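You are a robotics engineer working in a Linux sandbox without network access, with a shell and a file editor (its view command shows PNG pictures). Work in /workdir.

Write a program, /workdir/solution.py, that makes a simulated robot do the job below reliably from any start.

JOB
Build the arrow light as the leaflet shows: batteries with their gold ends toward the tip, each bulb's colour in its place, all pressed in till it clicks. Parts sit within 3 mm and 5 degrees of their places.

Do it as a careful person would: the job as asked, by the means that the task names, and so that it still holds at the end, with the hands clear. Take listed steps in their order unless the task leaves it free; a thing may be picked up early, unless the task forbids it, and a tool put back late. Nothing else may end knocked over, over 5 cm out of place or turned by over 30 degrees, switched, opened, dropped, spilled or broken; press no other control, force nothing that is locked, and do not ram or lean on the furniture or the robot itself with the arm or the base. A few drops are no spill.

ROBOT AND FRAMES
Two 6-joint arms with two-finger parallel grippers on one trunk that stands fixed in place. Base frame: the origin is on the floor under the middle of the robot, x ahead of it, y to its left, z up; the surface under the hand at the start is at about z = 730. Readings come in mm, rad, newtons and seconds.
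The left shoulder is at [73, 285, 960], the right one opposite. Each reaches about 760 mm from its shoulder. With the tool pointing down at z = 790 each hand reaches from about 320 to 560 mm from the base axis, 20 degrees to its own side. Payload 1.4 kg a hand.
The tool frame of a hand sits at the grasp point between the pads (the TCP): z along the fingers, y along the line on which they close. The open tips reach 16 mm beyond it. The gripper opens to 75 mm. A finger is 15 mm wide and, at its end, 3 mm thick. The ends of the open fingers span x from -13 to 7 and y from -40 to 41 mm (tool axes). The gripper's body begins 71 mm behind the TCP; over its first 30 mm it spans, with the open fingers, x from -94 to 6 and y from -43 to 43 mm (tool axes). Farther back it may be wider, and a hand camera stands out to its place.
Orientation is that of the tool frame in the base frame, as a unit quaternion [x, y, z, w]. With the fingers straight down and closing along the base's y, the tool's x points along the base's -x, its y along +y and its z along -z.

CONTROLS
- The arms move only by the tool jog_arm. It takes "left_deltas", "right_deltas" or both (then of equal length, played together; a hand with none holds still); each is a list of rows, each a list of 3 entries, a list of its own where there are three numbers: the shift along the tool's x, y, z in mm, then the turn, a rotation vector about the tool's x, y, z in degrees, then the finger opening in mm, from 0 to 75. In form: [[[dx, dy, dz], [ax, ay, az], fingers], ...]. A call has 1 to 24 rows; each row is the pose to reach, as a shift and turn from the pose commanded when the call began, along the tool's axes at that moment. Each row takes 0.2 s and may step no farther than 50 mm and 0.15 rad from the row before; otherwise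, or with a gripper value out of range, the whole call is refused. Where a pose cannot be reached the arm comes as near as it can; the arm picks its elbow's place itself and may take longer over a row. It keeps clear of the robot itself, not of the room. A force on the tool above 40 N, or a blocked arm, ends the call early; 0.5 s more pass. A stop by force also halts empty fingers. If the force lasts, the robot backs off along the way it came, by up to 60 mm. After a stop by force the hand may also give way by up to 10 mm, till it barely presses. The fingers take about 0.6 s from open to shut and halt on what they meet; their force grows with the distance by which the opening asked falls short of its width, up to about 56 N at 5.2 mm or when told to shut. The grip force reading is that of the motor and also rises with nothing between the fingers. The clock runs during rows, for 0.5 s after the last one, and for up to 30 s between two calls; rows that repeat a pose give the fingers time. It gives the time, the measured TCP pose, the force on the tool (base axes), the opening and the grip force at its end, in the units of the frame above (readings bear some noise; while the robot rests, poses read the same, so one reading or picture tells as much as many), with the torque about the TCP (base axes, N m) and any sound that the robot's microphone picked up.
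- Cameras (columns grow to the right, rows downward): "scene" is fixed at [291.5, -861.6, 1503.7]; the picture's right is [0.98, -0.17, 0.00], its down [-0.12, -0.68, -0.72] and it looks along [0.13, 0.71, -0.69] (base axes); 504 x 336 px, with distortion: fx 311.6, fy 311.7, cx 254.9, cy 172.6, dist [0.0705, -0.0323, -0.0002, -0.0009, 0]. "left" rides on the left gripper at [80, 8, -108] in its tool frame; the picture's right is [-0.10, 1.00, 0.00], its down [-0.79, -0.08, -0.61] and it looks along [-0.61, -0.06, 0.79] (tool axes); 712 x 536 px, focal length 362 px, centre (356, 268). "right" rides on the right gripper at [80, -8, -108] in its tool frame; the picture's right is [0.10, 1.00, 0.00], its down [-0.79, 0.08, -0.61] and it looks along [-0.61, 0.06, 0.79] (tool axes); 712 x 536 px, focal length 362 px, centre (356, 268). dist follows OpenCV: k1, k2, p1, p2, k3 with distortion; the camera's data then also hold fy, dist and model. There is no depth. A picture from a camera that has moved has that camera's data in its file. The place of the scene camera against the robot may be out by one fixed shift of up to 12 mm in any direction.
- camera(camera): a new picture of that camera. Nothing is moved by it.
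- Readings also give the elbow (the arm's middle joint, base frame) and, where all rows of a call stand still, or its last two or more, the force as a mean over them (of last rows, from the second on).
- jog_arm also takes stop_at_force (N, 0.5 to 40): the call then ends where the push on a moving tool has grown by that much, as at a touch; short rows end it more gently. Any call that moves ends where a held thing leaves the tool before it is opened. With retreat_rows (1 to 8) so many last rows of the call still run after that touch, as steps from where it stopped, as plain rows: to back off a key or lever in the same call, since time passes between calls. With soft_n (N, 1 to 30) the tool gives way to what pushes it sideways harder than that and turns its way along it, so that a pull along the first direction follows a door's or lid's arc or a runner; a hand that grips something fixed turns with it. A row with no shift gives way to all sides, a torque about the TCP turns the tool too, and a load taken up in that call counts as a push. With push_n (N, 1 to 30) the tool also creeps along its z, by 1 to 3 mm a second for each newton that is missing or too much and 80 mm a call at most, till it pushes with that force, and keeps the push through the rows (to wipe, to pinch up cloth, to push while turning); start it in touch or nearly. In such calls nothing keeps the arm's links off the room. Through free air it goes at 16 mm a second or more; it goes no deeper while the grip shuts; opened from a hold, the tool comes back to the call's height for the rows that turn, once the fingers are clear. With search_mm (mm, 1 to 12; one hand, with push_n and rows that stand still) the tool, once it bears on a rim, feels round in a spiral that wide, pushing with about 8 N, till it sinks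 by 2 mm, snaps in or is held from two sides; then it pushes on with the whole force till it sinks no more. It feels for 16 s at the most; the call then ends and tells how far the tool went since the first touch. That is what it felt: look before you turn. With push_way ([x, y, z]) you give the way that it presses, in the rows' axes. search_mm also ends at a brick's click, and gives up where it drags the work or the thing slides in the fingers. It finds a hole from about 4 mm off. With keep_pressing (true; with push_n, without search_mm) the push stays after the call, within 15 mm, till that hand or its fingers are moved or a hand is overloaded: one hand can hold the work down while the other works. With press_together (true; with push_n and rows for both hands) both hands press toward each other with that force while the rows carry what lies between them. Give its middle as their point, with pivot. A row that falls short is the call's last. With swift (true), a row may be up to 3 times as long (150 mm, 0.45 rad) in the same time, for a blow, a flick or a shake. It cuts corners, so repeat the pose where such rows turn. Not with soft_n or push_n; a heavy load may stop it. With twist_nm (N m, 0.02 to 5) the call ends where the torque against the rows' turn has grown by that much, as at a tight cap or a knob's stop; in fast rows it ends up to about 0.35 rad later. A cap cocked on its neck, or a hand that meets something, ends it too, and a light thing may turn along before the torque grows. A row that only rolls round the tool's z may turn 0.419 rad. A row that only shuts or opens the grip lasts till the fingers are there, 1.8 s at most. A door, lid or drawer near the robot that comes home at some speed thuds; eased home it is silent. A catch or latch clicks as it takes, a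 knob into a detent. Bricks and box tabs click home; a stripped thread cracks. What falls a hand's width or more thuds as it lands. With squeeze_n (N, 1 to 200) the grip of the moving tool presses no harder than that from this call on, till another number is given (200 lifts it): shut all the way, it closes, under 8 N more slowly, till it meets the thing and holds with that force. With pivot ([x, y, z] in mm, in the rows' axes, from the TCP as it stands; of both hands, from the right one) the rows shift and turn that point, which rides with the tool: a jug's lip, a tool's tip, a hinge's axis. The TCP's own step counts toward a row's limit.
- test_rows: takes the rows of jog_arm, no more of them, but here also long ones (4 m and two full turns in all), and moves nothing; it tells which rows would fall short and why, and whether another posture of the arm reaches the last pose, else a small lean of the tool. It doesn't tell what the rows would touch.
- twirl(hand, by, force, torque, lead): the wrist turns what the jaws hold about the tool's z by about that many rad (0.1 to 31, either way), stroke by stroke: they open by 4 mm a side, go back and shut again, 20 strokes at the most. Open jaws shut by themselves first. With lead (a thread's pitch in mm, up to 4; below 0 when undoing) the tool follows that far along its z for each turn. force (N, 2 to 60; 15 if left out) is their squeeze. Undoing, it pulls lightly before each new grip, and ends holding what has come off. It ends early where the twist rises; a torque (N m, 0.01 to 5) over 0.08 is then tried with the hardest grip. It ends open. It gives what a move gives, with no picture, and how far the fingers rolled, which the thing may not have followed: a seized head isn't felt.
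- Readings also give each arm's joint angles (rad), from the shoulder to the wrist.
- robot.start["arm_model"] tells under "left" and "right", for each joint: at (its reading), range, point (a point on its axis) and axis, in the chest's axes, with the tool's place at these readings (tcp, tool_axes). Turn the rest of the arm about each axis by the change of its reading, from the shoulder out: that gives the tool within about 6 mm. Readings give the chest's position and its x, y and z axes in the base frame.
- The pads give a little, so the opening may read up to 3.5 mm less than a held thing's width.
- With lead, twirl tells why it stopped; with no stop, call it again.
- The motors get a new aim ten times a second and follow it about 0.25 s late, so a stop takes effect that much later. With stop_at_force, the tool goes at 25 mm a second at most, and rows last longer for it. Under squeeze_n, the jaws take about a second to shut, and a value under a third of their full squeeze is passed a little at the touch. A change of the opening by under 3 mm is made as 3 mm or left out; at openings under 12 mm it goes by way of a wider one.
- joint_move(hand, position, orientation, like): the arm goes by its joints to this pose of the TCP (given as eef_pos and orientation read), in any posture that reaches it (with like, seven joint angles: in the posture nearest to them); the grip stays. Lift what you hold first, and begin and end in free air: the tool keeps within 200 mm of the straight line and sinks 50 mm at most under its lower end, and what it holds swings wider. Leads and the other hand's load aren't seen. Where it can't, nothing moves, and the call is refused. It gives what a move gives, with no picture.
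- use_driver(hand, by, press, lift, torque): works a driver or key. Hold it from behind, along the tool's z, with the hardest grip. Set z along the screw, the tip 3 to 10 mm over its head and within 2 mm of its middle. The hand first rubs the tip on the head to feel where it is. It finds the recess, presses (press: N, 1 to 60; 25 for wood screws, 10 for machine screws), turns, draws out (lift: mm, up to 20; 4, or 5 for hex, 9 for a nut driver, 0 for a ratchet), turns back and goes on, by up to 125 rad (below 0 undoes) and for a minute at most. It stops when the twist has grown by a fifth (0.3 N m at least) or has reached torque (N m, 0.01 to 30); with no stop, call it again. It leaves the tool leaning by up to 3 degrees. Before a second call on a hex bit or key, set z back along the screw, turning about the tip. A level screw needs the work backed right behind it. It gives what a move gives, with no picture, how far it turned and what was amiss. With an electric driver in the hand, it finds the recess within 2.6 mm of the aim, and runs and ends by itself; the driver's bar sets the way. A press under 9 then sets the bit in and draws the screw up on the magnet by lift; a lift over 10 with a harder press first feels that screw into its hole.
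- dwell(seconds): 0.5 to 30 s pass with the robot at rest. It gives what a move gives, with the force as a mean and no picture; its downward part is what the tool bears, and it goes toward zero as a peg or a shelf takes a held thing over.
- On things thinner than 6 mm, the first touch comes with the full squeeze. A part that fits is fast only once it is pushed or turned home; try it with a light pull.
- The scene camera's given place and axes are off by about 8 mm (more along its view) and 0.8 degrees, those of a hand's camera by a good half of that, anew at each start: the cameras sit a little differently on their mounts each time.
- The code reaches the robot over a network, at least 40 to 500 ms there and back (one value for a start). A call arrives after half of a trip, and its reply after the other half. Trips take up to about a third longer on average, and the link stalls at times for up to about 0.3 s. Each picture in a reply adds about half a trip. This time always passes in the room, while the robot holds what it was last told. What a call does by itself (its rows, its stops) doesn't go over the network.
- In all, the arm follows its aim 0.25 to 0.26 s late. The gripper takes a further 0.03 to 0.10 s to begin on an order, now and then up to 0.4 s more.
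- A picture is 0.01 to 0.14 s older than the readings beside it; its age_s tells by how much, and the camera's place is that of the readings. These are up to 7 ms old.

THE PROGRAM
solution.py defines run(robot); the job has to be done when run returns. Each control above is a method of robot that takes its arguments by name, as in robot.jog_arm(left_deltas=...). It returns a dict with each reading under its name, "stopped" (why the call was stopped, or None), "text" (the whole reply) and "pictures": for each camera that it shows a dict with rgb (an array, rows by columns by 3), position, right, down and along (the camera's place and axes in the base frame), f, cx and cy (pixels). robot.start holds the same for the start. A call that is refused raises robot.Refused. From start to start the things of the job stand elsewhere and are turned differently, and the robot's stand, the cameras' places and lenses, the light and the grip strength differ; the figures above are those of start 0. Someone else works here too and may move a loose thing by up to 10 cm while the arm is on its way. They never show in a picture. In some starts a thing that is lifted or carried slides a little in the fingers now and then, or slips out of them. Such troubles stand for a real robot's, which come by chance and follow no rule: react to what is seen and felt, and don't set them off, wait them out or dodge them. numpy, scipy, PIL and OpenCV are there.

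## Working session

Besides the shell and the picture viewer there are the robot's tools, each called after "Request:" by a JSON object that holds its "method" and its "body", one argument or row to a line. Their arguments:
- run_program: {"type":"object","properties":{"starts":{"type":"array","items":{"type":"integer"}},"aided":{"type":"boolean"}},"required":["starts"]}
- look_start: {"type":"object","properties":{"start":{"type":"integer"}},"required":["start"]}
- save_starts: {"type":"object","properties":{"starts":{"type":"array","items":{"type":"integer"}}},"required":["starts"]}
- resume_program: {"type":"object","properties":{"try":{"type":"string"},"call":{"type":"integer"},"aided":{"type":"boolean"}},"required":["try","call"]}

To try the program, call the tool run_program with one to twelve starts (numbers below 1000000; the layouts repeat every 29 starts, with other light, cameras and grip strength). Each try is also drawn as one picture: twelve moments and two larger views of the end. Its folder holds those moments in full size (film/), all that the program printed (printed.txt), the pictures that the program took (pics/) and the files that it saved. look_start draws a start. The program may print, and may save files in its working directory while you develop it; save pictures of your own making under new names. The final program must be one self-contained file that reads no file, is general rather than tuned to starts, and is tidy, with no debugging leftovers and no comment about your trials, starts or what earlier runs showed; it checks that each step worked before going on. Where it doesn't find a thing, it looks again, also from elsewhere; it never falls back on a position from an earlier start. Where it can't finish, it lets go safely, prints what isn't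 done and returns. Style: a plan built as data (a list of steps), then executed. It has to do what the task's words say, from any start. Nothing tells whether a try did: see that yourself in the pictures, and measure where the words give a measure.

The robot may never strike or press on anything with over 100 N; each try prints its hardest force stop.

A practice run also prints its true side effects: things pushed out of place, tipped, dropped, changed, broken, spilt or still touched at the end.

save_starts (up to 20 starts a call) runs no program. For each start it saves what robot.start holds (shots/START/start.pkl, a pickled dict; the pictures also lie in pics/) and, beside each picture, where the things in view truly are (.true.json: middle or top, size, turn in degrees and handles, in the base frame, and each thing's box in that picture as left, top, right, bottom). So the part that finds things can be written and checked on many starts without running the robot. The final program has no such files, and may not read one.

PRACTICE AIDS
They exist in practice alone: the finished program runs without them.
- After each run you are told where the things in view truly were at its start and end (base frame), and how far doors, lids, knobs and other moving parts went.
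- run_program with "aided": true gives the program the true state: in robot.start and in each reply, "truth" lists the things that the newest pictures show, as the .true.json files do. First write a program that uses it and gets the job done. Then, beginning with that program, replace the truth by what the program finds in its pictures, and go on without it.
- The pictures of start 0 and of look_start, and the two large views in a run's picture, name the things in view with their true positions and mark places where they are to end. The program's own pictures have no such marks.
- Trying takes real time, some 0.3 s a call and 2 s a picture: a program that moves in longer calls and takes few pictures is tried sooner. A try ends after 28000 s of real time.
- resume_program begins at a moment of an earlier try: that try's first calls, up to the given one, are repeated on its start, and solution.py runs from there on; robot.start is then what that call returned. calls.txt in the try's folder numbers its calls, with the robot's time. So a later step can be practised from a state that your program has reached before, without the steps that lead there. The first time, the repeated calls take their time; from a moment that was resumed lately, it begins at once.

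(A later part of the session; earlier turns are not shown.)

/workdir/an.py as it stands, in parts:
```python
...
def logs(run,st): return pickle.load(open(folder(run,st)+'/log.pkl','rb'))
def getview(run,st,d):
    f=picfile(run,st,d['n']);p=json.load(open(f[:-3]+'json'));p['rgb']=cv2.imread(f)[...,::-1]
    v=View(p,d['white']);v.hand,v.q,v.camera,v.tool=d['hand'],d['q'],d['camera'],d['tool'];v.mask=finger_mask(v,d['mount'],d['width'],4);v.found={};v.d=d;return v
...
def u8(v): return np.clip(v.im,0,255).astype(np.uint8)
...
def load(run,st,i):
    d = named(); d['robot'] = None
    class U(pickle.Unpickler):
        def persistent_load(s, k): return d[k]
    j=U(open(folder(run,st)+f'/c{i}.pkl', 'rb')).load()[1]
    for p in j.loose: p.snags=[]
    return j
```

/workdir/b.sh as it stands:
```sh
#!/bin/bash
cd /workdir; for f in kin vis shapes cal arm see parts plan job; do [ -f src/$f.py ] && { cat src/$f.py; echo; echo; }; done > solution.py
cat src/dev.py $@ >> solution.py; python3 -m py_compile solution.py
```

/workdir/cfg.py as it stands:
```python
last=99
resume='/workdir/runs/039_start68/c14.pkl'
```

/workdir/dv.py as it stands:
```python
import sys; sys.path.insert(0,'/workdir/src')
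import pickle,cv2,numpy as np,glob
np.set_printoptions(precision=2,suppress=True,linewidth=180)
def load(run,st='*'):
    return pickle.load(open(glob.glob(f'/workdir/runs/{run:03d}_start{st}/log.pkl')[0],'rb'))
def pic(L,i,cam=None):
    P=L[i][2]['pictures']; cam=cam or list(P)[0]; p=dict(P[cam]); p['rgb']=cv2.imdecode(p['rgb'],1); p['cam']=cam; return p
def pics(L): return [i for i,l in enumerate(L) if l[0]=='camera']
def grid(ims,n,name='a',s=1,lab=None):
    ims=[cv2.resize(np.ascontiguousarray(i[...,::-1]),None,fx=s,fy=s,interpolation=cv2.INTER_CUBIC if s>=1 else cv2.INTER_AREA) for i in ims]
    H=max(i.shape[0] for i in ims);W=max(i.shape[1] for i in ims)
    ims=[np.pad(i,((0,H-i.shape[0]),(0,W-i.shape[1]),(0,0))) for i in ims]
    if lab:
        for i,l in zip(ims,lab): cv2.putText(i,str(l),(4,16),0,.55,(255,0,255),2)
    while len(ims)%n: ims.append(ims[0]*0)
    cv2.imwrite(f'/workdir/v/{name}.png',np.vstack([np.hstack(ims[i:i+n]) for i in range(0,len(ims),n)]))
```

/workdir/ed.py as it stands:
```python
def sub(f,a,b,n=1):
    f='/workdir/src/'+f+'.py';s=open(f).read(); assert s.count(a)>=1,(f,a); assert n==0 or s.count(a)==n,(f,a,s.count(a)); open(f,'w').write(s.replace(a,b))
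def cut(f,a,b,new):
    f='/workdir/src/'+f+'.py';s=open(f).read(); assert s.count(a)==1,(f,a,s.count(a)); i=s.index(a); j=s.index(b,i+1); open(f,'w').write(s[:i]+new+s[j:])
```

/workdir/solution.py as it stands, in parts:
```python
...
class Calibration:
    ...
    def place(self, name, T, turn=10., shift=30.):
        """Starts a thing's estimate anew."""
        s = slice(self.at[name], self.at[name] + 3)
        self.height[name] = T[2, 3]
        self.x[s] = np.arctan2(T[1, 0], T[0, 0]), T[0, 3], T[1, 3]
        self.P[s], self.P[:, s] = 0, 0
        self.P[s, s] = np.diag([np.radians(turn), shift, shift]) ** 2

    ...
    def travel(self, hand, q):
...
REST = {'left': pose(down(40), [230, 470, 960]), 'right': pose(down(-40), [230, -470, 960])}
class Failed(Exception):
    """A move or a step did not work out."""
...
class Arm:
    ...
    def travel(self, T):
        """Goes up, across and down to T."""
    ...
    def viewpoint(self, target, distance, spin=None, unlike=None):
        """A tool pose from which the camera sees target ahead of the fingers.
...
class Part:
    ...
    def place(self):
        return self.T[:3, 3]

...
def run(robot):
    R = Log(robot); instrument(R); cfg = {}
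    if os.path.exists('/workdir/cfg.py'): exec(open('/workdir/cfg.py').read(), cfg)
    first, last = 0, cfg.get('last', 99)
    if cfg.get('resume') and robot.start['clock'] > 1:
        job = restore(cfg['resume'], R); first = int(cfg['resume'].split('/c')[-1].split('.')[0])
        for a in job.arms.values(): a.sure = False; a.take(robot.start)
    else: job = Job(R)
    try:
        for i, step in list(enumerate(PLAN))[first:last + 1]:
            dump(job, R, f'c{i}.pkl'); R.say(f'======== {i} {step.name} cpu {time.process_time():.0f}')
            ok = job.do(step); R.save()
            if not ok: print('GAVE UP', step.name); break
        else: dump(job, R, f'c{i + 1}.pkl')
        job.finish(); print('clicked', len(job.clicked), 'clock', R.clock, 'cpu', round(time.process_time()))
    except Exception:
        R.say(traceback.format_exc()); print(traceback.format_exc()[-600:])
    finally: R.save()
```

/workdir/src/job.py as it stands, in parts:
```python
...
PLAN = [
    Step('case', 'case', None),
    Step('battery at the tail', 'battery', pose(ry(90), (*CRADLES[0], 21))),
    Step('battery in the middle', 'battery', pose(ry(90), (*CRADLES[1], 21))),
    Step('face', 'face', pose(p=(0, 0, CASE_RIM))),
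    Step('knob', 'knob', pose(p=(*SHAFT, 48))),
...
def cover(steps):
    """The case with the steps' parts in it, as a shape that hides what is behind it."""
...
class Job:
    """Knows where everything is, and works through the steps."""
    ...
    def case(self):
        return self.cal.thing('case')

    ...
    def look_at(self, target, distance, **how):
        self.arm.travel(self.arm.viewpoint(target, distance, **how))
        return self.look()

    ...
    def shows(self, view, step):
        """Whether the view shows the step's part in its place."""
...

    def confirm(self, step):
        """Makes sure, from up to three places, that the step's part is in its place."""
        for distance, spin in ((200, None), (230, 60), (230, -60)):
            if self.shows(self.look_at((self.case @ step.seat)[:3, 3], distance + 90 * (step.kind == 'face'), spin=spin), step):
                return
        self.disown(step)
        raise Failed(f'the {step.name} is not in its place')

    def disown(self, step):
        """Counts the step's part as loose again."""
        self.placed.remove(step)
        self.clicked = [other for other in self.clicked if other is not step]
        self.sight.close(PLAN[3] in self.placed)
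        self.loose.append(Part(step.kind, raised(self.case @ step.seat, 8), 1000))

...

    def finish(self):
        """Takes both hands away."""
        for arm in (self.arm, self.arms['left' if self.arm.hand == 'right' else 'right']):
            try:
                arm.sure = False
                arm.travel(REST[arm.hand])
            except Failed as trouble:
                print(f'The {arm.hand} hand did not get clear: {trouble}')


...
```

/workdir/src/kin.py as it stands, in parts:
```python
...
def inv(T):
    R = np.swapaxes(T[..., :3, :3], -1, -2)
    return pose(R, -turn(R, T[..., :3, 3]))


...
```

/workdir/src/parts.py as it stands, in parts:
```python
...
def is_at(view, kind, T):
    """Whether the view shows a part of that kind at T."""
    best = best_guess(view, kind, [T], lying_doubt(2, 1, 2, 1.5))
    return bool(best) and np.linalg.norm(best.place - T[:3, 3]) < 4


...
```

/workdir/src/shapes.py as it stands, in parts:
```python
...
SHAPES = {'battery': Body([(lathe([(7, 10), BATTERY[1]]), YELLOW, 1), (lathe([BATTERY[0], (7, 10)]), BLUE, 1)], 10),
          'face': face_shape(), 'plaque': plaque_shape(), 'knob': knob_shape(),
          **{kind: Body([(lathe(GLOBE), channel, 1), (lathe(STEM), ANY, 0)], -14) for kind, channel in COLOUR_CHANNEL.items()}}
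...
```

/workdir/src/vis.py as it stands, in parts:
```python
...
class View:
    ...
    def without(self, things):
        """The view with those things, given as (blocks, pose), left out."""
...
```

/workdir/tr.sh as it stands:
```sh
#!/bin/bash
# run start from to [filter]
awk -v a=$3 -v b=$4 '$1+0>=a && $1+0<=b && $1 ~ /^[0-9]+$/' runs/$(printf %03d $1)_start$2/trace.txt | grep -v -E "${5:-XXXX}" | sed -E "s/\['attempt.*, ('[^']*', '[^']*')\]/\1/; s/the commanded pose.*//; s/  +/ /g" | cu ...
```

Request:
{"method": "resume_program", "body": {
  "try": "039_start68",
  "call": 944,
  "aided": true
}}

```text
start 68: the program ran to its end; ended at 1823 s after 73 calls; force stops 2, the hardest at 40 N; side effects: none; picture: runs/040_start68/film.png
truly, at the start (base frame, mm): arrow light case middle [556.0, -63.0, 754.0], turned -91.0 degrees; teal arrow face middle [533.0, 246.0, 760.0], turned -90.0 degrees; white party plaque middle [652.0, -395.0, 746.0], turned -109.0 degrees; black switch knob middle [523.0, 419.0, 740.0], turned 88.0 degrees; blue and gold battery middle [563.0, -404.0, 746.0], turned -179.0 degrees; blue and gold battery middle [433.0, -493.0, 737.0], turned 72.0 degrees; red push-in bulb middle [565.0, -472.0, 750.0], turned -127.0 degrees; yellow push-in bulb middle [553.0, -526.0, 750.0], turned 176.0 degrees; blue push-in bulb middle [639.0, -501.0, 750.0], turned -110.0 degrees; red push-in bulb middle [532.0, -368.0, 762.0], turned -90.0 degrees; yellow push-in bulb middle [419.0, -248.0, 741.0], turned 179.0 degrees; blue push-in bulb middle [480.0, -340.0, 762.0], turned -90.0 degrees; red push-in bulb middle [515.0, -272.0, 750.0], turned 19.0 degrees; yellow push-in bulb middle [633.0, -577.0, 741.0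], turned -62.0 degrees; blue push-in bulb middle [648.0, -250.0, 750.0], turned -10.0 degrees; arrow face board middle [533.0, 249.0, 740.0], turned -90.0 degrees
truly, at the end (base frame, mm): arrow light case middle [372.0, 23.0, 754.0], turned -49.0 degrees; teal arrow face middle [372.0, 24.0, 773.0], turned -49.0 degrees; white party plaque middle [329.0, 72.0, 775.0], turned -48.0 degrees; blue and gold battery middle [311.0, 93.0, 751.0], turned -48.0 degrees; red push-in bulb middle [388.0, 56.0, 781.0], turned -138.0 degrees; yellow push-in bulb middle [354.0, 93.0, 781.0], turned -130.0 degrees; blue push-in bulb middle [321.0, 131.0, 781.0], turned -173.0 degrees; red push-in bulb middle [272.0, 87.0, 781.0], turned 42.0 degrees; yellow push-in bulb middle [305.0, 50.0, 781.0], turned -106.0 degrees; blue push-in bulb middle [338.0, 12.0, 781.0], turned 16.0 degrees; red push-in bulb middle [366.0, -48.0, 781.0], turned -117.0 degrees; yellow push-in bulb middle [442.0, -56.0, 781.0], turned -32.0 degrees; yellow birthday t-shirt middle [350.0, 519.0, 758.0], its own corners (two of the hem, then the upper outer ends) [[287.0, 537.0, 732.0], [316.0, 450.0, 732.0], [346.0, 423.0, 731.0], [306.0, 601.0, 731.0]], the middle of its top edge [450.0, 498.0, 732.0], 20% lying open; bulb board middle [560.0, -395.0, 741.0], turned -90.0 degrees; arrow face board middle [533.0, 249.0, 740.0], turned -90.0 degrees
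clicked 13 clock 1822.9 cpu 8
```

```bash
cd /workdir && ./tr.sh 40 68 975 1100; grep -n STOP runs/039_start68/trace.txt | cut -c1-200
```

```text
 975 1761 reach [-0.1 0.9 0.7] F1.7
 978 1765 reach [ 0.5 -0.8 1.5] F1.0
 978 1765 height_over 1.8 F[-0.2 0.1 1. ]
 979 1767 close_on width 24.1 G [-2.1 -0. 7.8] z[-0.63, 0.0, -0.78] x[-0.78, -0.0, 0.63]
 981 1770 look r ['board'] 
 981 1770 feel w24.1 [-1.1 0.1 7.4] z[-0.63, -0.01, -0.78] x[-0.78, -0.05, 0.63] err[-3.7 1.6 -0.7]
 984 1776 look r ['case'] (368.3,23.1,-48.5) err[-3.7 0.1 0. ] dyaw0.5
 984 1776 feel w24.1 [-0.7 0.1 6.1] z[-0.63, -0.0, -0.78] x[-0.78, -0.06, 0.63] err[-2.1 -0.2 -0.5]
 984 1776 lower [435.8 21.6 794.8] lean39 roll-0 yaw-15
 985 1779 height_over 5.1 F[ 0.7 -0.7 1.1]
 986 1781 height_over 0.2 F[-0.9 0.4 4.5]
 986 1781 lower h0.2 off[2. 0.3] F[-0.9 0.4 4.5] search False
 987 1781 look r ['case'] (367.9,23.4,-48.4) err[-4.1 0.4 0. ] dyaw0.6
 987 1781 feel w24.1 [-0. 0.1 4.8] z[-0.63, 0.0, -0.78] x[-0.78, -0.07, 0.63] err[-4.5 -0.1 -0.3]
 987 1781 miss [-1.4 0.4 0.1] turn [-0.1 0. 0. ]
 991 1788 press_home hard 0
 995 1793 look r ['case'] (368.1,23.2,-48.5) err[-3.9 0.2 0. ] dyaw0.5
 995 1793 shows True err[-4.1 0.6 -1.5]
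 998 1798 reach [-1.3 -0.3 -4.4] F-0.6
1000 1801 height_over 0.9 F[1. 0. 7.6]
1001 1802 height_over 1.4 F[ 2.2 1.2 16.1]
1002 1803 height_over 0.6 F[ 0.2 -0.8 18.9]
1003 1804 height_over -0.8 F[ 1. -1.1 21.9]
1004 1806 # heard: snap
1006 1809 press_home clicked True
1009 1812 look r ['case'] (369.4,23.7,-48.2) err[-2.6 0.7 0. ] dyaw0.8
1009 1812 shows True err[-2.9 1.5 -0.5]
25:  55   130    # STOP stopped in row 9 (right hand): the held thing left the tool; the commanded pose is now the measured one
271: 246   496    # STOP stopped in row 3 (right hand): the force on the tool passed its limit at 40 N (the readings are from after the stop); the commanded pose is now the measured one
395: 375   726    # STOP stopped in row 3 (left hand): it sank and bears again, or is held from two sides; the commanded pose is now the measured one
425: 420   802    # STOP stopped in row 9 (right hand): the held thing left the tool; the commanded pose is now the measured one
497: 477   906    # STOP stopped in row 3 (right hand): it sank and bears again, or is held from two sides; the commanded pose is now the measured one
533: 519   975    # STOP stopped in row 3 (right hand): the force on the tool passed its limit at 40 N (the readings are from after the stop); the commanded pose is now the measured one
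637: 575  1093    # STOP stopped in row 3 (right hand): it sank and bears again, or is held from two sides; the commanded pose is now the measured one
990:1056  1876    # STOP stopped (right hand): the held thing left the tool; the commanded pose is now the measured one
```

View /workdir/runs/040_start68/film.png

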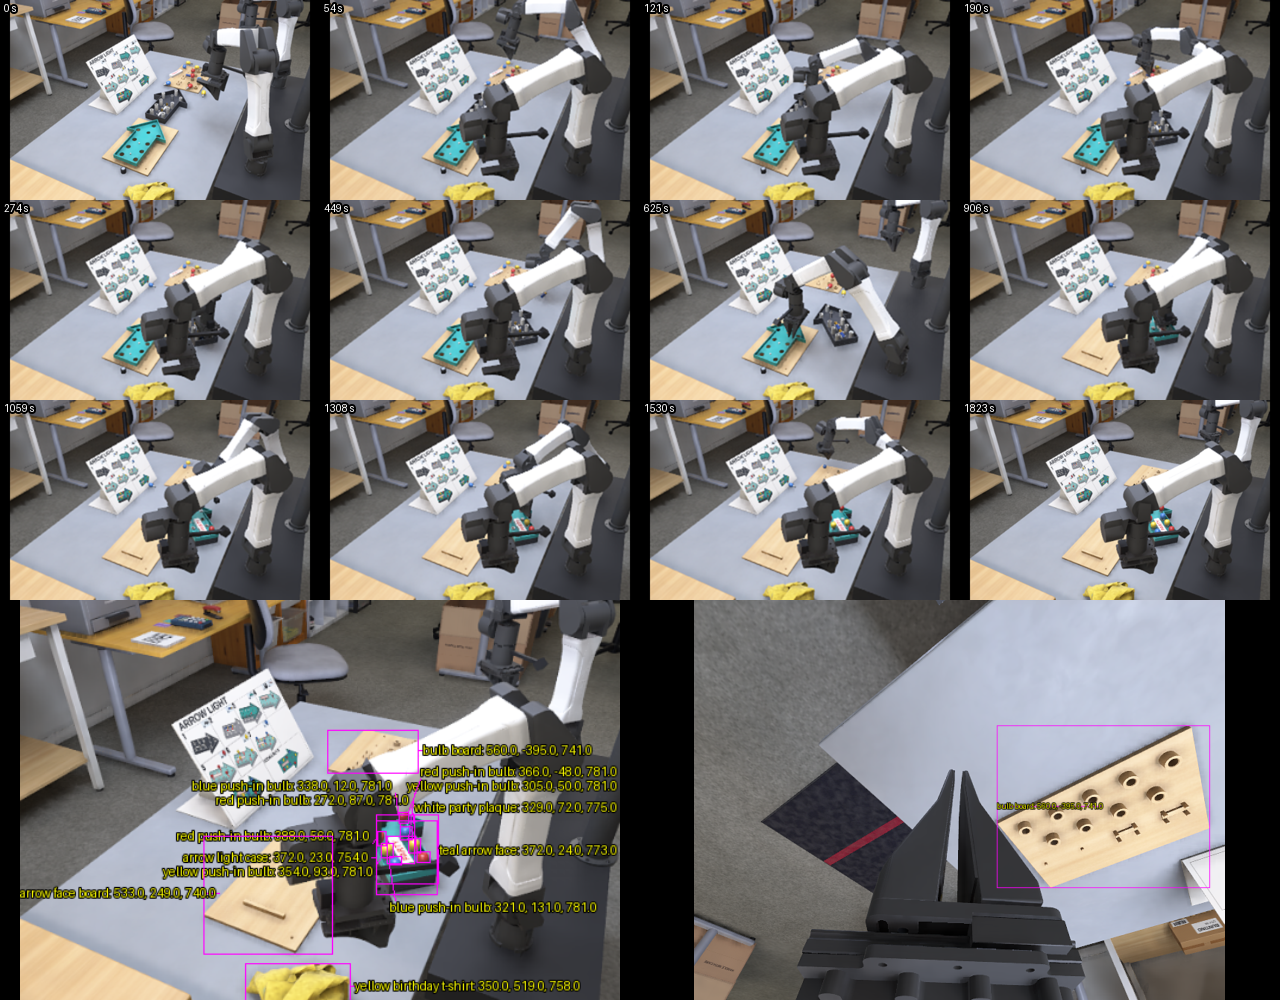

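```bash
cd /workdir && cat src/parts.py | sed -n 150,256p; cat src/see.py | sed -n 1,178p
```

```text
        middle = near[np.linalg.norm(near - X, axis=1) < 40].mean(0)
        if tuple(middle.round()) not in done:
            done.add(tuple(middle.round()))
            anchors = [view.on_level(view.sees(middle), TABLE + z) for z in (8, 17, 28)] + [X]
            guesses = [nudge(pose(rz(a) @ ry(t), at), [0, 0, 0, 0, 0, 7.5]) for at in anchors for a in range(0, 360, 12) for t in (75, 90, 105)]
            yield best_guess(view, 'battery', guesses, lying_doubt(12, 6, 8, 4), 8)


def find_plaque(view, wanted, bulbs):
    text = view.without([(SHAPES['red'].blocks, part.T) for part in bulbs if part.kind == 'red']).colour('pink')
    rows, cols = np.nonzero(text & (cv2.blur(view.colour('white') * np.float32(1), (15, 15)) > .08))
    points = view.on_level(np.c_[cols, rows], TABLE + 20)[:, :2]
    points = points[(points[:, 0] > 150) & (points[:, 0] < 830) & (np.abs(points[:, 1]) < 760)]
    cells = np.zeros((180, 400), np.uint8)
    index = tuple(((points - [130, -800]) // 4).astype(int).T)
    cells[index] = 1
    count, labels = cv2.connectedComponents(cv2.dilate(cells, np.ones((3, 3), np.uint8)))
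    for k in range(1, count):
        letters = points[labels[index] == k]
        if len(letters) < 40 or not wanted(np.r_[letters.mean(0), TABLE]):
            continue
        way = np.linalg.eigh(np.cov(letters.T))[1][:, 1]
        along = (letters - letters.mean(0)) @ way
        length = np.ptp(along)
        if 28 < length < 100:
            middle = view.sees([*(letters.mean(0) + way * (along.max() + along.min()) / 2), TABLE + 20])
            slides = [0] if length > 62 else np.arange(-1, 1.01, .25) * (72 - length) / 2
            guesses = [nudge(pose(rz(heading(way) + a) @ rx(t), view.on_level(middle, TABLE + z)), [0, 0, 0, s, 0, -7])
                       for a in (0, 180) for t in (-18, 0, 18) for z in (14, 19, 24, 32, 56) for s in slides]
            yield best_guess(view, 'plaque', guesses, lying_doubt(5, 8, 6, 4), 8)


def find_knob(view, wanted, ground):
    for hull in hulls_of(view.colour('dark')) + hulls_of(view.colour('dim')):
        middle, sides, _ = cv2.minAreaRect(hull)
        X = view.on_level(middle, TABLE + 17)
        narrow, wide = np.sort(sides) * apply(inv(view.camera), X)[2] / view.f
        if 14 < narrow and wide < 42 and on_table(view, X) and view.distance(X) < 560 and wanted(X):
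            places = [view.on_level(middle, level + 10) for level in LEVELS]
            borne = [at for at in places if abs(ground.heights(at)[0] + 10 - at[2]) < 1]
            yield best_of(best_guess(view, 'knob', [pose(R, at) for R in turns for at in ats], lying_doubt(15, 2, 6, 2))
                          for turns, ats in (([np.eye(3)], places), (rz(np.arange(0, 360, 20)) @ ry(90), places), ([rx(180)], borne)))


def find_face(view):
    for z in (TABLE + 21, TABLE + 3, TABLE + 40):
        for T, share, hits, _ in outline_fits(view, LARGE['face'], z, lying_doubt(10, 4, 30, 10)):
            if share > .7 and hits > 120:
                return Part('face', T, hits * share)
    return None


def find_parts(view, kinds, ground, wanted=lambda X: True):
    """The parts of these kinds that the view shows at the wanted places, the plainest first."""
    parts = [part for kind in COLOUR_CHANNEL if kind in kinds for part in find_bulbs(view, kind, wanted, ground) if part]
    parts += find_plaque(view, wanted, list(parts)) if 'plaque' in kinds else []
    parts += find_batteries(view, wanted) if 'battery' in kinds else []
    parts += find_knob(view, wanted, ground) if 'knob' in kinds else []
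    parts += [find_face(view)] if 'face' in kinds else []
    parts = distinct(part for part in parts if part and part.score > 3 and on_table(view, part.place))
    return distinct(rested(view, part, ground) for part in parts)


def distinct(parts):
    kept = []
    for part in sorted(parts, key=lambda p: -p.score):
        if not any(part.overlaps(other) for other in kept):
            kept.append(part)
    return kept


def refit(view, part):
    """The part as a closer view shows it near where it was seen, or None."""
    if part.kind == 'face':
        T, share, hits, _ = settle(view, SHAPES['face'], part.T, lying_doubt(3, 1, 5, 3)(part.T))
        return Part('face', T, hits * share) if share > .68 and hits > 70 else None
    guesses = [pose(part.T[:3, :3], part.place + [x, y, 0]) for x, y in itertools.product((0, -4, 4), repeat=2)]
    if best := best_guess(view, part.kind, guesses, lying_doubt(6, .7, 4, 1.5) if part.flat else lying_doubt(6, 4, 4, 3), 9):
        best.flat = part.flat
    return best


def is_at(view, kind, T):
    """Whether the view shows a part of that kind at T."""
    best = best_guess(view, kind, [T], lying_doubt(2, 1, 2, 1.5))
    return bool(best) and np.linalg.norm(best.place - T[:3, 3]) < 4


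def in_hand(view, kind, G, first):
    """The pose in the tool of a part that was held as G, from a view in the tool's frame.

    A long part shows its lengthwise place badly, and too far from the camera; only the first view is asked for that."""
    def attempt(guess, tilt, shift):
        doubt = outer_spread(guess, [swing, tilt, swing], [.15 if settled else shift, .7, shift])
        T, share, hits, _ = fit([(view, view.camera)], SHAPES[kind], guess, doubt, (10, 8, 6, 5, 4, 3, 2, 2))
        return share * (hits > 20), T, hits

    long = kind in ('battery', 'plaque')
    swing, settled = 8 if kind in GLOBES or kind == 'knob' else 2, long and not first
    best = attempt(G, .8 if kind in GLOBES else 3, 1.5)
    stem_hidden = kind in GLOBES and view.hides(inv(view.camera) @ G, [(0, 0, -26)]).all()
    for x, z, tilt in itertools.product((0,) if settled else (0, -5, 5), (0, 5), (0, -14, 14)):
        if best[0] > (.6 if settled else .7) or stem_hidden:
            break
        other = attempt(pose(ry(tilt) @ G[:3, :3], G[:3, 3] + [x, 0, z]), 7, 3)
        best = other if other[0] > best[0] + .1 and other[2] > best[2] + 5 else best
    return pose(p=(.8 * (long and first), 0, 0)) @ best[1] if best[0] > .45 else G
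# ---------------------------------------------------------------- finding the large things

LARGE = {  # shape, height of its underside, outline, height and colours of that outline
    'case': (case_shape(), TABLE, ARROW, CASE_RIM, ('dim', 'dark')),
    'face': (SHAPES['face'], TABLE + 21, ARROW, FACE_RIM, ('teal',)),
    'board': (board_shape(), TABLE, oblong((0, 0), 145, 110), BOARD_TOP, ('wood',))}
CLOSED = closed_shape()
GRID = np.stack(np.meshgrid(np.arange(110, 860, 5.), np.arange(-860, 860, 5.), indexing='ij'), -1)


def table_colour(pictures):
    """The commonest plain, light colour in the upper part of the pictures."""
    px = np.vstack([p['rgb'][:300:6, ::6].reshape(-1, 3) for p in pictures]).astype(float) + 1
    px = px[(px[:, 2] > .97 * px[:, 0]) & (px[:, 2] < 1.35 * px[:, 0]) & (px[:, 2] < 1.3 * px[:, 1])]
    return np.median(px[px[:, 1] > .6 * np.percentile(px[:, 1], 80)], axis=0)


def from_above(view, image, z):
    """The image laid on the level z over GRID; zero where it shows nothing."""
    X = apply(inv(view.camera), np.dstack([GRID, np.full(GRID.shape[:2], z)]))
    px = np.where((X[..., 2:] > 60) & (X[..., 2:] < 750), view.pixels(X), -9).astype(np.float32)
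    return cv2.remap((image * view.mask).astype(np.float32), px[..., 0], px[..., 1], cv2.INTER_LINEAR)


def bare_table(views):
    """Over GRID: how far it is to the nearest place that the views do not show as bare table."""
    votes = sum(from_above(view, view.colour('table') - .4, TABLE) for view in views)
    bare = cv2.morphologyEx((votes > 0).astype(np.uint8), cv2.MORPH_CLOSE, np.ones((3, 3), np.uint8))
    return 5 * cv2.distanceTransform(np.pad(bare, 1), cv2.DIST_L2, 5)[1:-1, 1:-1]


def outline_matches(view, outline, z, colour):
    """The turns and places at which the outline best covers that colour."""
    same, other = from_above(view, view.colour(colour), z), from_above(view, ~view.colour(colour), z)
    if same.sum() < 300:
        return []
    i, j = np.nonzero(cv2.blur(same, (15, 15)) > min(.3, cv2.blur(same, (15, 15)).max() / 2))
    crop = np.s_[max(i.min() - 20, 0):i.max() + 20, max(j.min() - 20, 0):j.max() + 20]
    found = []
    for yaw in range(0, 360, 6):
        inside = np.zeros((81, 81), np.float32)
        corners = outline @ rz(yaw)[:2, :2].T / 5 + 40
        cv2.fillPoly(inside, [np.round(corners[:, ::-1] * 16).astype(np.int32)], 1, shift=4)
        around = cv2.dilate(inside, np.ones((9, 9), np.uint8)) - inside
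        score = sum(cv2.filter2D(image[crop], -1, kernel / inside.sum(), borderType=cv2.BORDER_CONSTANT)
                    for image, kernel in ((same, inside - 1.5 * around), (other, -.4 * inside)))
        found.append((score.max(), yaw, GRID[crop][np.unravel_index(score.argmax(), score.shape)]))
    best = []
    for score, yaw, at in sorted(found, key=lambda f: -f[0]):
        if score > .2 and all(abs((yaw - b[0] + 180) % 360 - 180) > 25 for b in best):
            best.append((yaw, at))
    return best[:3]


def coarse(view, colour):
    """The view with nothing but that colour's patches, their holes filled."""
    patches = cv2.morphologyEx(view.colour(colour).astype(np.uint8), cv2.MORPH_CLOSE, np.ones((5, 5), np.uint8))
    cv2.drawContours(patches, cv2.findContours(patches, cv2.RETR_EXTERNAL, cv2.CHAIN_APPROX_SIMPLE)[0], -1, 1, -1)
    plain = copy.copy(view)
    plain.im = cv2.GaussianBlur(np.dstack([patches * np.float32(170)] * 3), (0, 0), 1.5)
    plain.mask = cv2.erode(view.mask.astype(np.uint8), np.ones((13, 13), np.uint8)) > 0
    return plain


def shifted_guesses(view, shape, T):
    """The few places within 16 mm of T at which the view best bears out the thing's edges."""
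    P, normal, signed, channel = shape.samples(view, inv(view.camera) @ T)
    if len(P) < 20:
        return []
    guesses, scores = pose(p=combinations(range(-16, 17, 4), range(-16, 17, 4), [0]).T) @ T, []
    reach = max(3, round(2.4 * view.f / view.distance(T[:3, 3])))
    for guess in guesses:
        strength = view.edges(view.sees(apply(guess, P)), normal, signed, channel, reach)[1]
        scores.append(np.minimum(strength / 14, 1).sum())
    return guesses[np.argsort(scores)[-3:]]


def settle(view, shape, T, doubt, enough=.85):
    """Fits a large thing near T, also from shifted guesses if it does not fit well at once."""
    def attempt(guess):
        return fit([(view, view.camera)], shape, guess, doubt, (8, 6, 5, 4, 3, 3, 2, 2))

    best = attempt(T)
    if best[1] < enough:
        best = max([best] + [attempt(guess) for guess in shifted_guesses(view, shape, T)], key=lambda f: f[1])
    for shift in 3.5 * np.vstack([np.eye(3), -np.eye(3)]):
        if .25 < best[1] < enough:
            best = max(best, attempt(nudge(best[0], np.r_[0, 0, 0, shift])), key=lambda f: f[1])
    return best


def outline_fits(view, large, z, doubt):
    """Fits of a large thing at about the height z, wherever its outline matches; doubt gives the doubt about a guess."""
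    shape, _, outline, height, colours = large
    for colour in colours:
        for yaw, at in outline_matches(view, outline, z + .7 * height, colour):
            T = pose(rz(yaw), [*at, z])
            for seen, model, reaches in ((coarse(view, colour), Slab(outline, height), (30, 30, 20, 20, 12, 8, 5, 5)),
                                         (view, shape, (14, 14, 10, 10))):
                yield settle(view, shape, fit([(seen, view.camera)], model, T, doubt(T), reaches)[0], doubt(T))


class Sight:
    """Keeps the calibration and the places of the large things up to date from the hands' pictures."""

    def __init__(self):
        self.cal, self.white, self.large, self.closed = Calibration(), {}, dict(LARGE), False

    def close(self, closed):
        """Notes whether the case has the face on."""
        self.closed, self.large['case'] = closed, (CLOSED, TABLE, ARROW, CASE_RIM + FACE_RIM, ('teal',)) if closed else LARGE['case']

    def learn_fingers(self, hand, shots):
        """Finds the camera's place on the hand from where it sees the fingertips."""
        pictures = [shot[0] for shot in shots]
        self.white[hand] = table_colour(pictures)
        view = View(dict(pictures[0], rgb=np.percentile([p['rgb'] for p in pictures], 80, axis=0)), self.white[hand])
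        fingers = finger_shape(np.median([shot[2] for shot in shots]))
        fits = [fit([(view, np.eye(4))], fingers, inv(nudge(MOUNT[hand], np.r_[0, 0, 0, x, y, 0])), spread(.2, 6),
                    (10, 10, 7, 5, 3, 3, 2, 2)) for x, y in itertools.product((-5, 0, 5), repeat=2)]
        T, share, _, told = max(fits, key=lambda f: f[2])
        if share > .7:
            self.cal.learn(lambda x: inv(self.cal.mount(hand, x)), hand, None, T, told)
        return share > .7

    def view(self, hand, shot):
        picture, q, width = shot
        self.cal.travel(hand, q)
        view = View(picture, self.white[hand])
        view.hand, view.q, view.found = hand, q, {}
        view.mask = finger_mask(view, self.cal.mount(hand), width, 4)
        self.aim(view)
        return view

    def aim(self, view):
        view.camera = self.cal.camera(view.hand, view.q)
        view.tool = view.camera @ inv(self.cal.mount(view.hand))

    def accept(self, view, name, found, least=70):
        T, share, hits, told = found
        if share < .68 or hits < least:
            return False
        model, seen = self.cal.sighting(view.hand, view.q, name), inv(view.camera) @ T
        if name not in self.cal.height or not self.cal.learn(model, view.hand, name, seen, told, 30):
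            if hits < 130:
                return False
            before = copy.deepcopy(self.cal.__dict__)
            self.cal.place(name, pose(T[:3, :3], [*T[:2, 3], self.large[name][1]]))
            if not self.cal.learn(model, view.hand, name, seen, told, 30):
                self.cal.__dict__ = before
                return False
        view.found[name] = seen
        self.aim(view)
        return True

    def track(self, view, name, least=70):
        """Follows a large thing by at least so many edge samples; where it is not, searches the view for it."""
        shape, z = self.large[name][:2]
        if name in self.cal.height:
            T = self.cal.thing(name)
            if len(shape.samples(view, inv(view.camera) @ T)[0]) < 1.3 * least:
                return False
            if self.accept(view, name, settle(view, shape, T, self.cal.doubt(view.hand, view.q, T, 2, 4)), least):
                return True
        fits = outline_fits(view, self.large[name], z, lambda T: self.cal.doubt(view.hand, view.q, T, 10, 30))
        return any(self.accept(view, name, found) for found in fits)

    def survey(self, hand, shots, names):
        """Learns from a round of pictures; gives them as views."""
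        self.learn_fingers(hand, shots)
        views = [self.view(hand, shot) for shot in shots]
        for _ in range(2):
            for view in views:
                self.cal.travel(hand, view.q)
                self.aim(view)
                for name in names:
                    self.track(view, name)
        return views
```

```bash
cd /workdir && python3 - <<'EOF'
exec(open('ed.py').read())
sub('job','''    def confirm(self, step):
        """Makes sure, from up to three places, that the step's part is in its place."""
        for distance, spin in ((200, None), (230, 60), (230, -60)):
            if self.shows(self.look_at((self.case @ step.seat)[:3, 3], distance + 90 * (step.kind == 'face'), spin=spin), step):
                return
        self.disown(step)
        raise Failed(f'the {step.name} is not in its place')
''','''    def in_place(self, step):
        """Whether the step's part is seen in its place, from one of three sides."""
        return any(self.shows(self.look_at((self.case @ step.seat)[:3, 3], distance + 90 * (step.kind == 'face'), spin=spin), step)
                   for distance, spin in ((200, None), (230, 60), (230, -60)))

    def confirm(self, step):
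        if not self.in_place(step):
            self.disown(step)
            raise Failed(f'the {step.name} is not in its place')
''')
s=open('src/job.py').read()
i=s.index('    def finish(self):')
s=s[:i]+'''    def review(self):
        """Looks over what is built; gives the steps whose parts are no longer in their places."""
        self.cover = cover(self.placed)
        try:
            view = self.look_at(self.case[:3, 3], 300)
            return [step for step in self.placed if step.kind != 'battery' and not (self.shows(view, step) or self.in_place(step))]
        except Failed as trouble:
            print(f'last look: {trouble}')
            return []

    def finish(self):
        """Takes the working hand well clear; the other one is at rest already."""
        arm = self.arm
        arm.sure = False
        try:
            arm.travel(arm.viewpoint(self.case[:3, 3], 400) if self.placed else REST[arm.hand])
        except Failed as trouble:
            print(f'The {arm.hand} hand did not get clear: {trouble}')


def run(robot):
    job = Job(robot)
    done = list(itertools.takewhile(job.do, PLAN))
    undone = job.review() if job.placed else []
    job.finish()
    left = [step.name for step in PLAN if step in undone or step not in done]
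    print('Not done: ' + ', '.join(left) if left else 'The arrow light is built.')
'''
open('src/job.py','w').write(s)
sub('dev',"        job.finish(); print(","        print('review', [s.name for s in job.review()] if job.placed else None)\n        job.finish(); print(")
EOF
./b.sh; python3 -c "
exec(open('solution.py').read())
print(PLAN[6] in PLAN[7:], PLAN[1] in PLAN[2:], PLAN[0] in PLAN[1:], PLAN[9] in PLAN)"; echo "last=99
resume='/workdir/runs/039_start72/c14.pkl'" > cfg.py
```

```text
False False False True
```

Request:
{"method": "resume_program", "body": {
  "try": "039_start72",
  "call": 835,
  "aided": true
}}

```text
start 72: the program ran to its end; ended at 2004 s after 180 calls; force stops 0; side effects: none; picture: runs/041_start72/film.png
truly, at the start (base frame, mm): arrow light case middle [547.0, 41.0, 754.0], turned -88.0 degrees; teal arrow face middle [560.0, 352.0, 760.0], turned -90.0 degrees; white party plaque middle [641.0, -329.0, 746.0], turned 178.0 degrees; black switch knob middle [472.0, 480.0, 749.0], turned -90.0 degrees; blue and gold battery middle [554.0, -469.0, 737.0], turned -39.0 degrees; blue and gold battery middle [634.0, -258.0, 746.0], turned 142.0 degrees; red push-in bulb middle [438.0, -447.0, 741.0], turned -113.0 degrees; yellow push-in bulb middle [521.0, -155.0, 750.0], turned -47.0 degrees; blue push-in bulb middle [554.0, -375.0, 752.0], turned 167.0 degrees; red push-in bulb middle [701.0, -353.0, 741.0], turned -24.0 degrees; yellow push-in bulb middle [722.0, -217.0, 743.0], turned 174.0 degrees; blue push-in bulb middle [448.0, -269.0, 750.0], turned 154.0 degrees; red push-in bulb middle [418.0, -99.0, 741.0], turned -30.0 degrees; yellow push-in bulb middle [643.0, -450.0, 743.0], turned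 -30.0 degrees; blue push-in bulb middle [480.0, -350.0, 762.0], turned -90.0 degrees; bulb board middle [560.0, -295.0, 741.0], turned -90.0 degrees
truly, at the end (base frame, mm): arrow light case middle [367.0, 41.0, 754.0], turned -36.0 degrees; teal arrow face middle [368.0, 40.0, 773.0], turned -35.0 degrees; white party plaque middle [315.0, 78.0, 775.0], turned -36.0 degrees; black switch knob middle [410.0, 10.0, 778.0], turned -103.0 degrees; blue and gold battery middle [338.0, 62.0, 751.0], turned -35.0 degrees; red push-in bulb middle [377.0, -30.0, 781.0], turned -132.0 degrees; yellow push-in bulb middle [334.0, 105.0, 781.0], turned -114.0 degrees; blue push-in bulb middle [293.0, 135.0, 781.0], turned -99.0 degrees; red push-in bulb middle [375.0, 76.0, 781.0], turned 60.0 degrees; yellow push-in bulb middle [453.0, -20.0, 781.0], turned 26.0 degrees; blue push-in bulb middle [438.0, 54.0, 781.0], turned 142.0 degrees; red push-in bulb middle [255.0, 81.0, 781.0], turned 11.0 degrees; yellow push-in bulb middle [296.0, 52.0, 781.0], turned 171.0 degrees; blue push-in bulb middle [336.0, 23.0, 781.0], turned 59.0 degrees; yellow birthday t-shirt middle [350.0, 619.0, 758.0], its own corners (two of the hem, then the upper outer ends) [[287.0, 637.0, 732.0], [316.0, 550.0, 732.0], [346.0, 523.0, 731.0], [306.0, 701.0, 731.0]], the middle of its top edge [450.0, 598.0, 732.0], 20% lying open; arrow face board middle [560.0, 355.0, 740.0], turned -90.0 degrees
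review ['knob', 'red bulb at the tail', 'red bulb at the neck', 'red bulb on the wing', 'yellow bulb right of the plaque', 'yellow bulb left of the plaque', 'yellow bulb at the tip', 'blue bulb at the tail', 'blue bulb at the neck', 'blue bulb on the wing']
clicked 13 clock 2003.8 cpu 19
```

```bash
cd /workdir && python3 - <<'EOF'
exec(open('ed.py').read())
sub('job','''        self.cover = cover(self.placed)
        try:''','''        self.cover = cover([step for step in self.placed if step.kind == 'face'])
        try:''')
EOF
./b.sh; grep -n "======\|look" runs/041_start72/trace.txt | sed -n 1,14p; cat > t71.py <<'EOF'
exec(open('an.py').read())
j=load(41,72,15)
V=logs(41,72)[1]
n0=int(sys.argv[1])
ims=[]
for d in [d for d in V if d['n']>=n0][:12]:
    v=getview(41,72,d); C=d['things']['case']; v.cover=cover([PLAN[3]]),inv(C)@v.camera
    out=[]
    for step in PLAN[4:]:
        others=[(SHAPES[o.kind].blocks,C@o.seat) for o in PLAN[6:] if o is not step]
        out.append(int(is_at(v.without(others),step.kind,C@step.seat)))
    print(d['n'],d['found'],out); ims.append(u8(v))
grid(ims[:2],2)
EOF
```

```text
1: 835     0 ======== 14 blue bulb on the wing cpu 3
2: 840  1650 look r ['board'] 
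4: 844  1660 look r ['board'] 
10: 849  1669 look r ['board'] 
13: 852  1675 look r ['board', 'case'] (366.3,40.8,-35.1) err[-0.7 -0.2  0. ] dyaw0.9
17: 861  1693 look r ['board'] 
19: 864  1698 look r [] 
25: 870  1708 look r [] 
27: 874  1717 look r ['case'] (366.2,40.9,-35.1) err[-0.8 -0.1  0. ] dyaw0.9
33: 877  1723 look r ['case'] (365.5,41.0,-35.1) err[-1.5 -0.   0. ] dyaw0.9
37: 885  1738 look r ['case'] (365.9,40.9,-35.2) err[-1.1 -0.1  0. ] dyaw0.8
45: 898  1758 look r ['case'] (366.2,40.8,-35.2) err[-0.8 -0.2  0. ] dyaw0.8
47: 901  1762 look r ['case'] (365.9,40.9,-35.2) err[-1.1 -0.1  0. ] dyaw0.8
50: 904  1765 look r ['case'] (365.9,40.6,-35.2) err[-1.1 -0.4  0. ] dyaw0.8
```

```bash
cd /workdir && python3 t71.py 900
```

```text
901 {'case'} [1, 1, 0, 1, 1, 1, 1, 0, 0, 1, 1]
904 {'case'} [1, 0, 0, 0, 1, 0, 0, 0, 0, 1, 1]
908 {'case'} [0, 1, 1, 0, 1, 1, 0, 1, 0, 1, 1]
912 {'case'} [0, 1, 0, 1, 1, 0, 0, 1, 0, 1, 1]
915 {'case'} [0, 1, 1, 0, 0, 1, 1, 0, 1, 0, 0]
919 {'case'} [0, 1, 1, 1, 0, 1, 1, 0, 1, 0, 0]
923 {'case'} [0, 1, 1, 0, 1, 1, 0, 0, 1, 1, 0]
926 {'case'} [1, 1, 0, 1, 1, 1, 1, 0, 0, 1, 1]
930 {'case'} [0, 1, 1, 1, 0, 1, 1, 0, 1, 1, 1]
934 {'case'} [1, 1, 0, 1, 1, 1, 1, 1, 0, 1, 0]
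937 {'case'} [0, 1, 0, 1, 1, 0, 0, 1, 0, 1, 1]
941 {'case'} [1, 0, 1, 0, 1, 1, 0, 1, 0, 1, 1]
```

View /workdir/v/a.png

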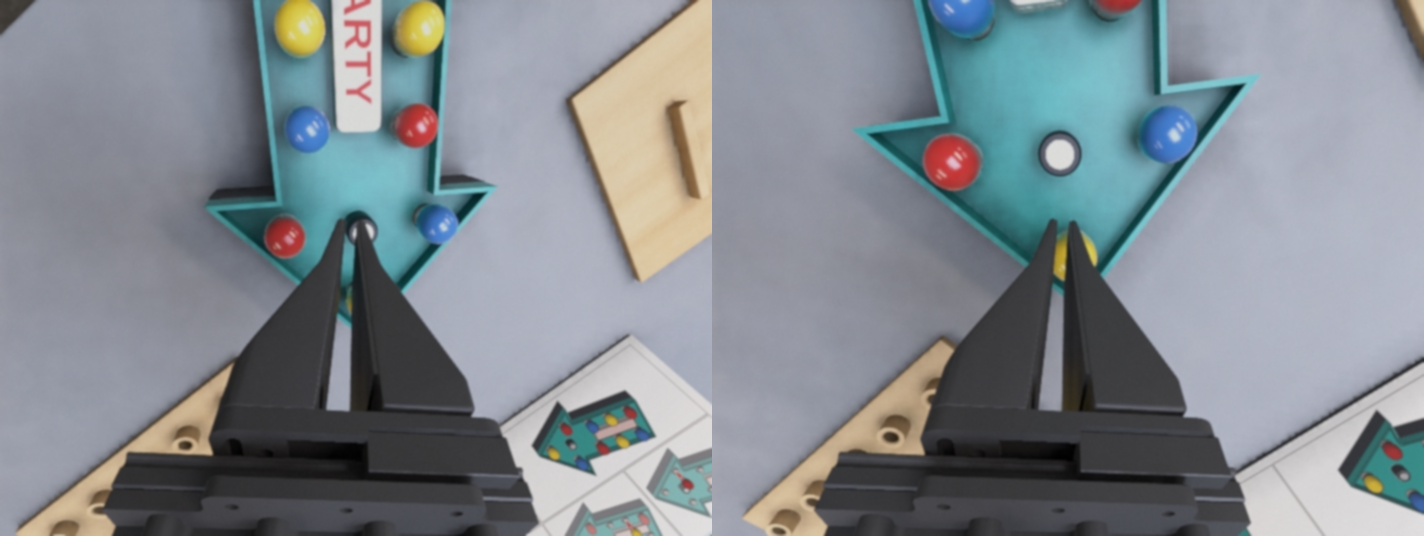

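```bash
cd /workdir && python3 - <<'EOF'
exec(open('ed.py').read())
sub('job',"view = self.look_at(self.case[:3, 3], 300)","view = self.look_at(self.case[:3, 3], 400)")
EOF
./b.sh; echo "last=99" > cfg.py
```

```text
(no output)
```

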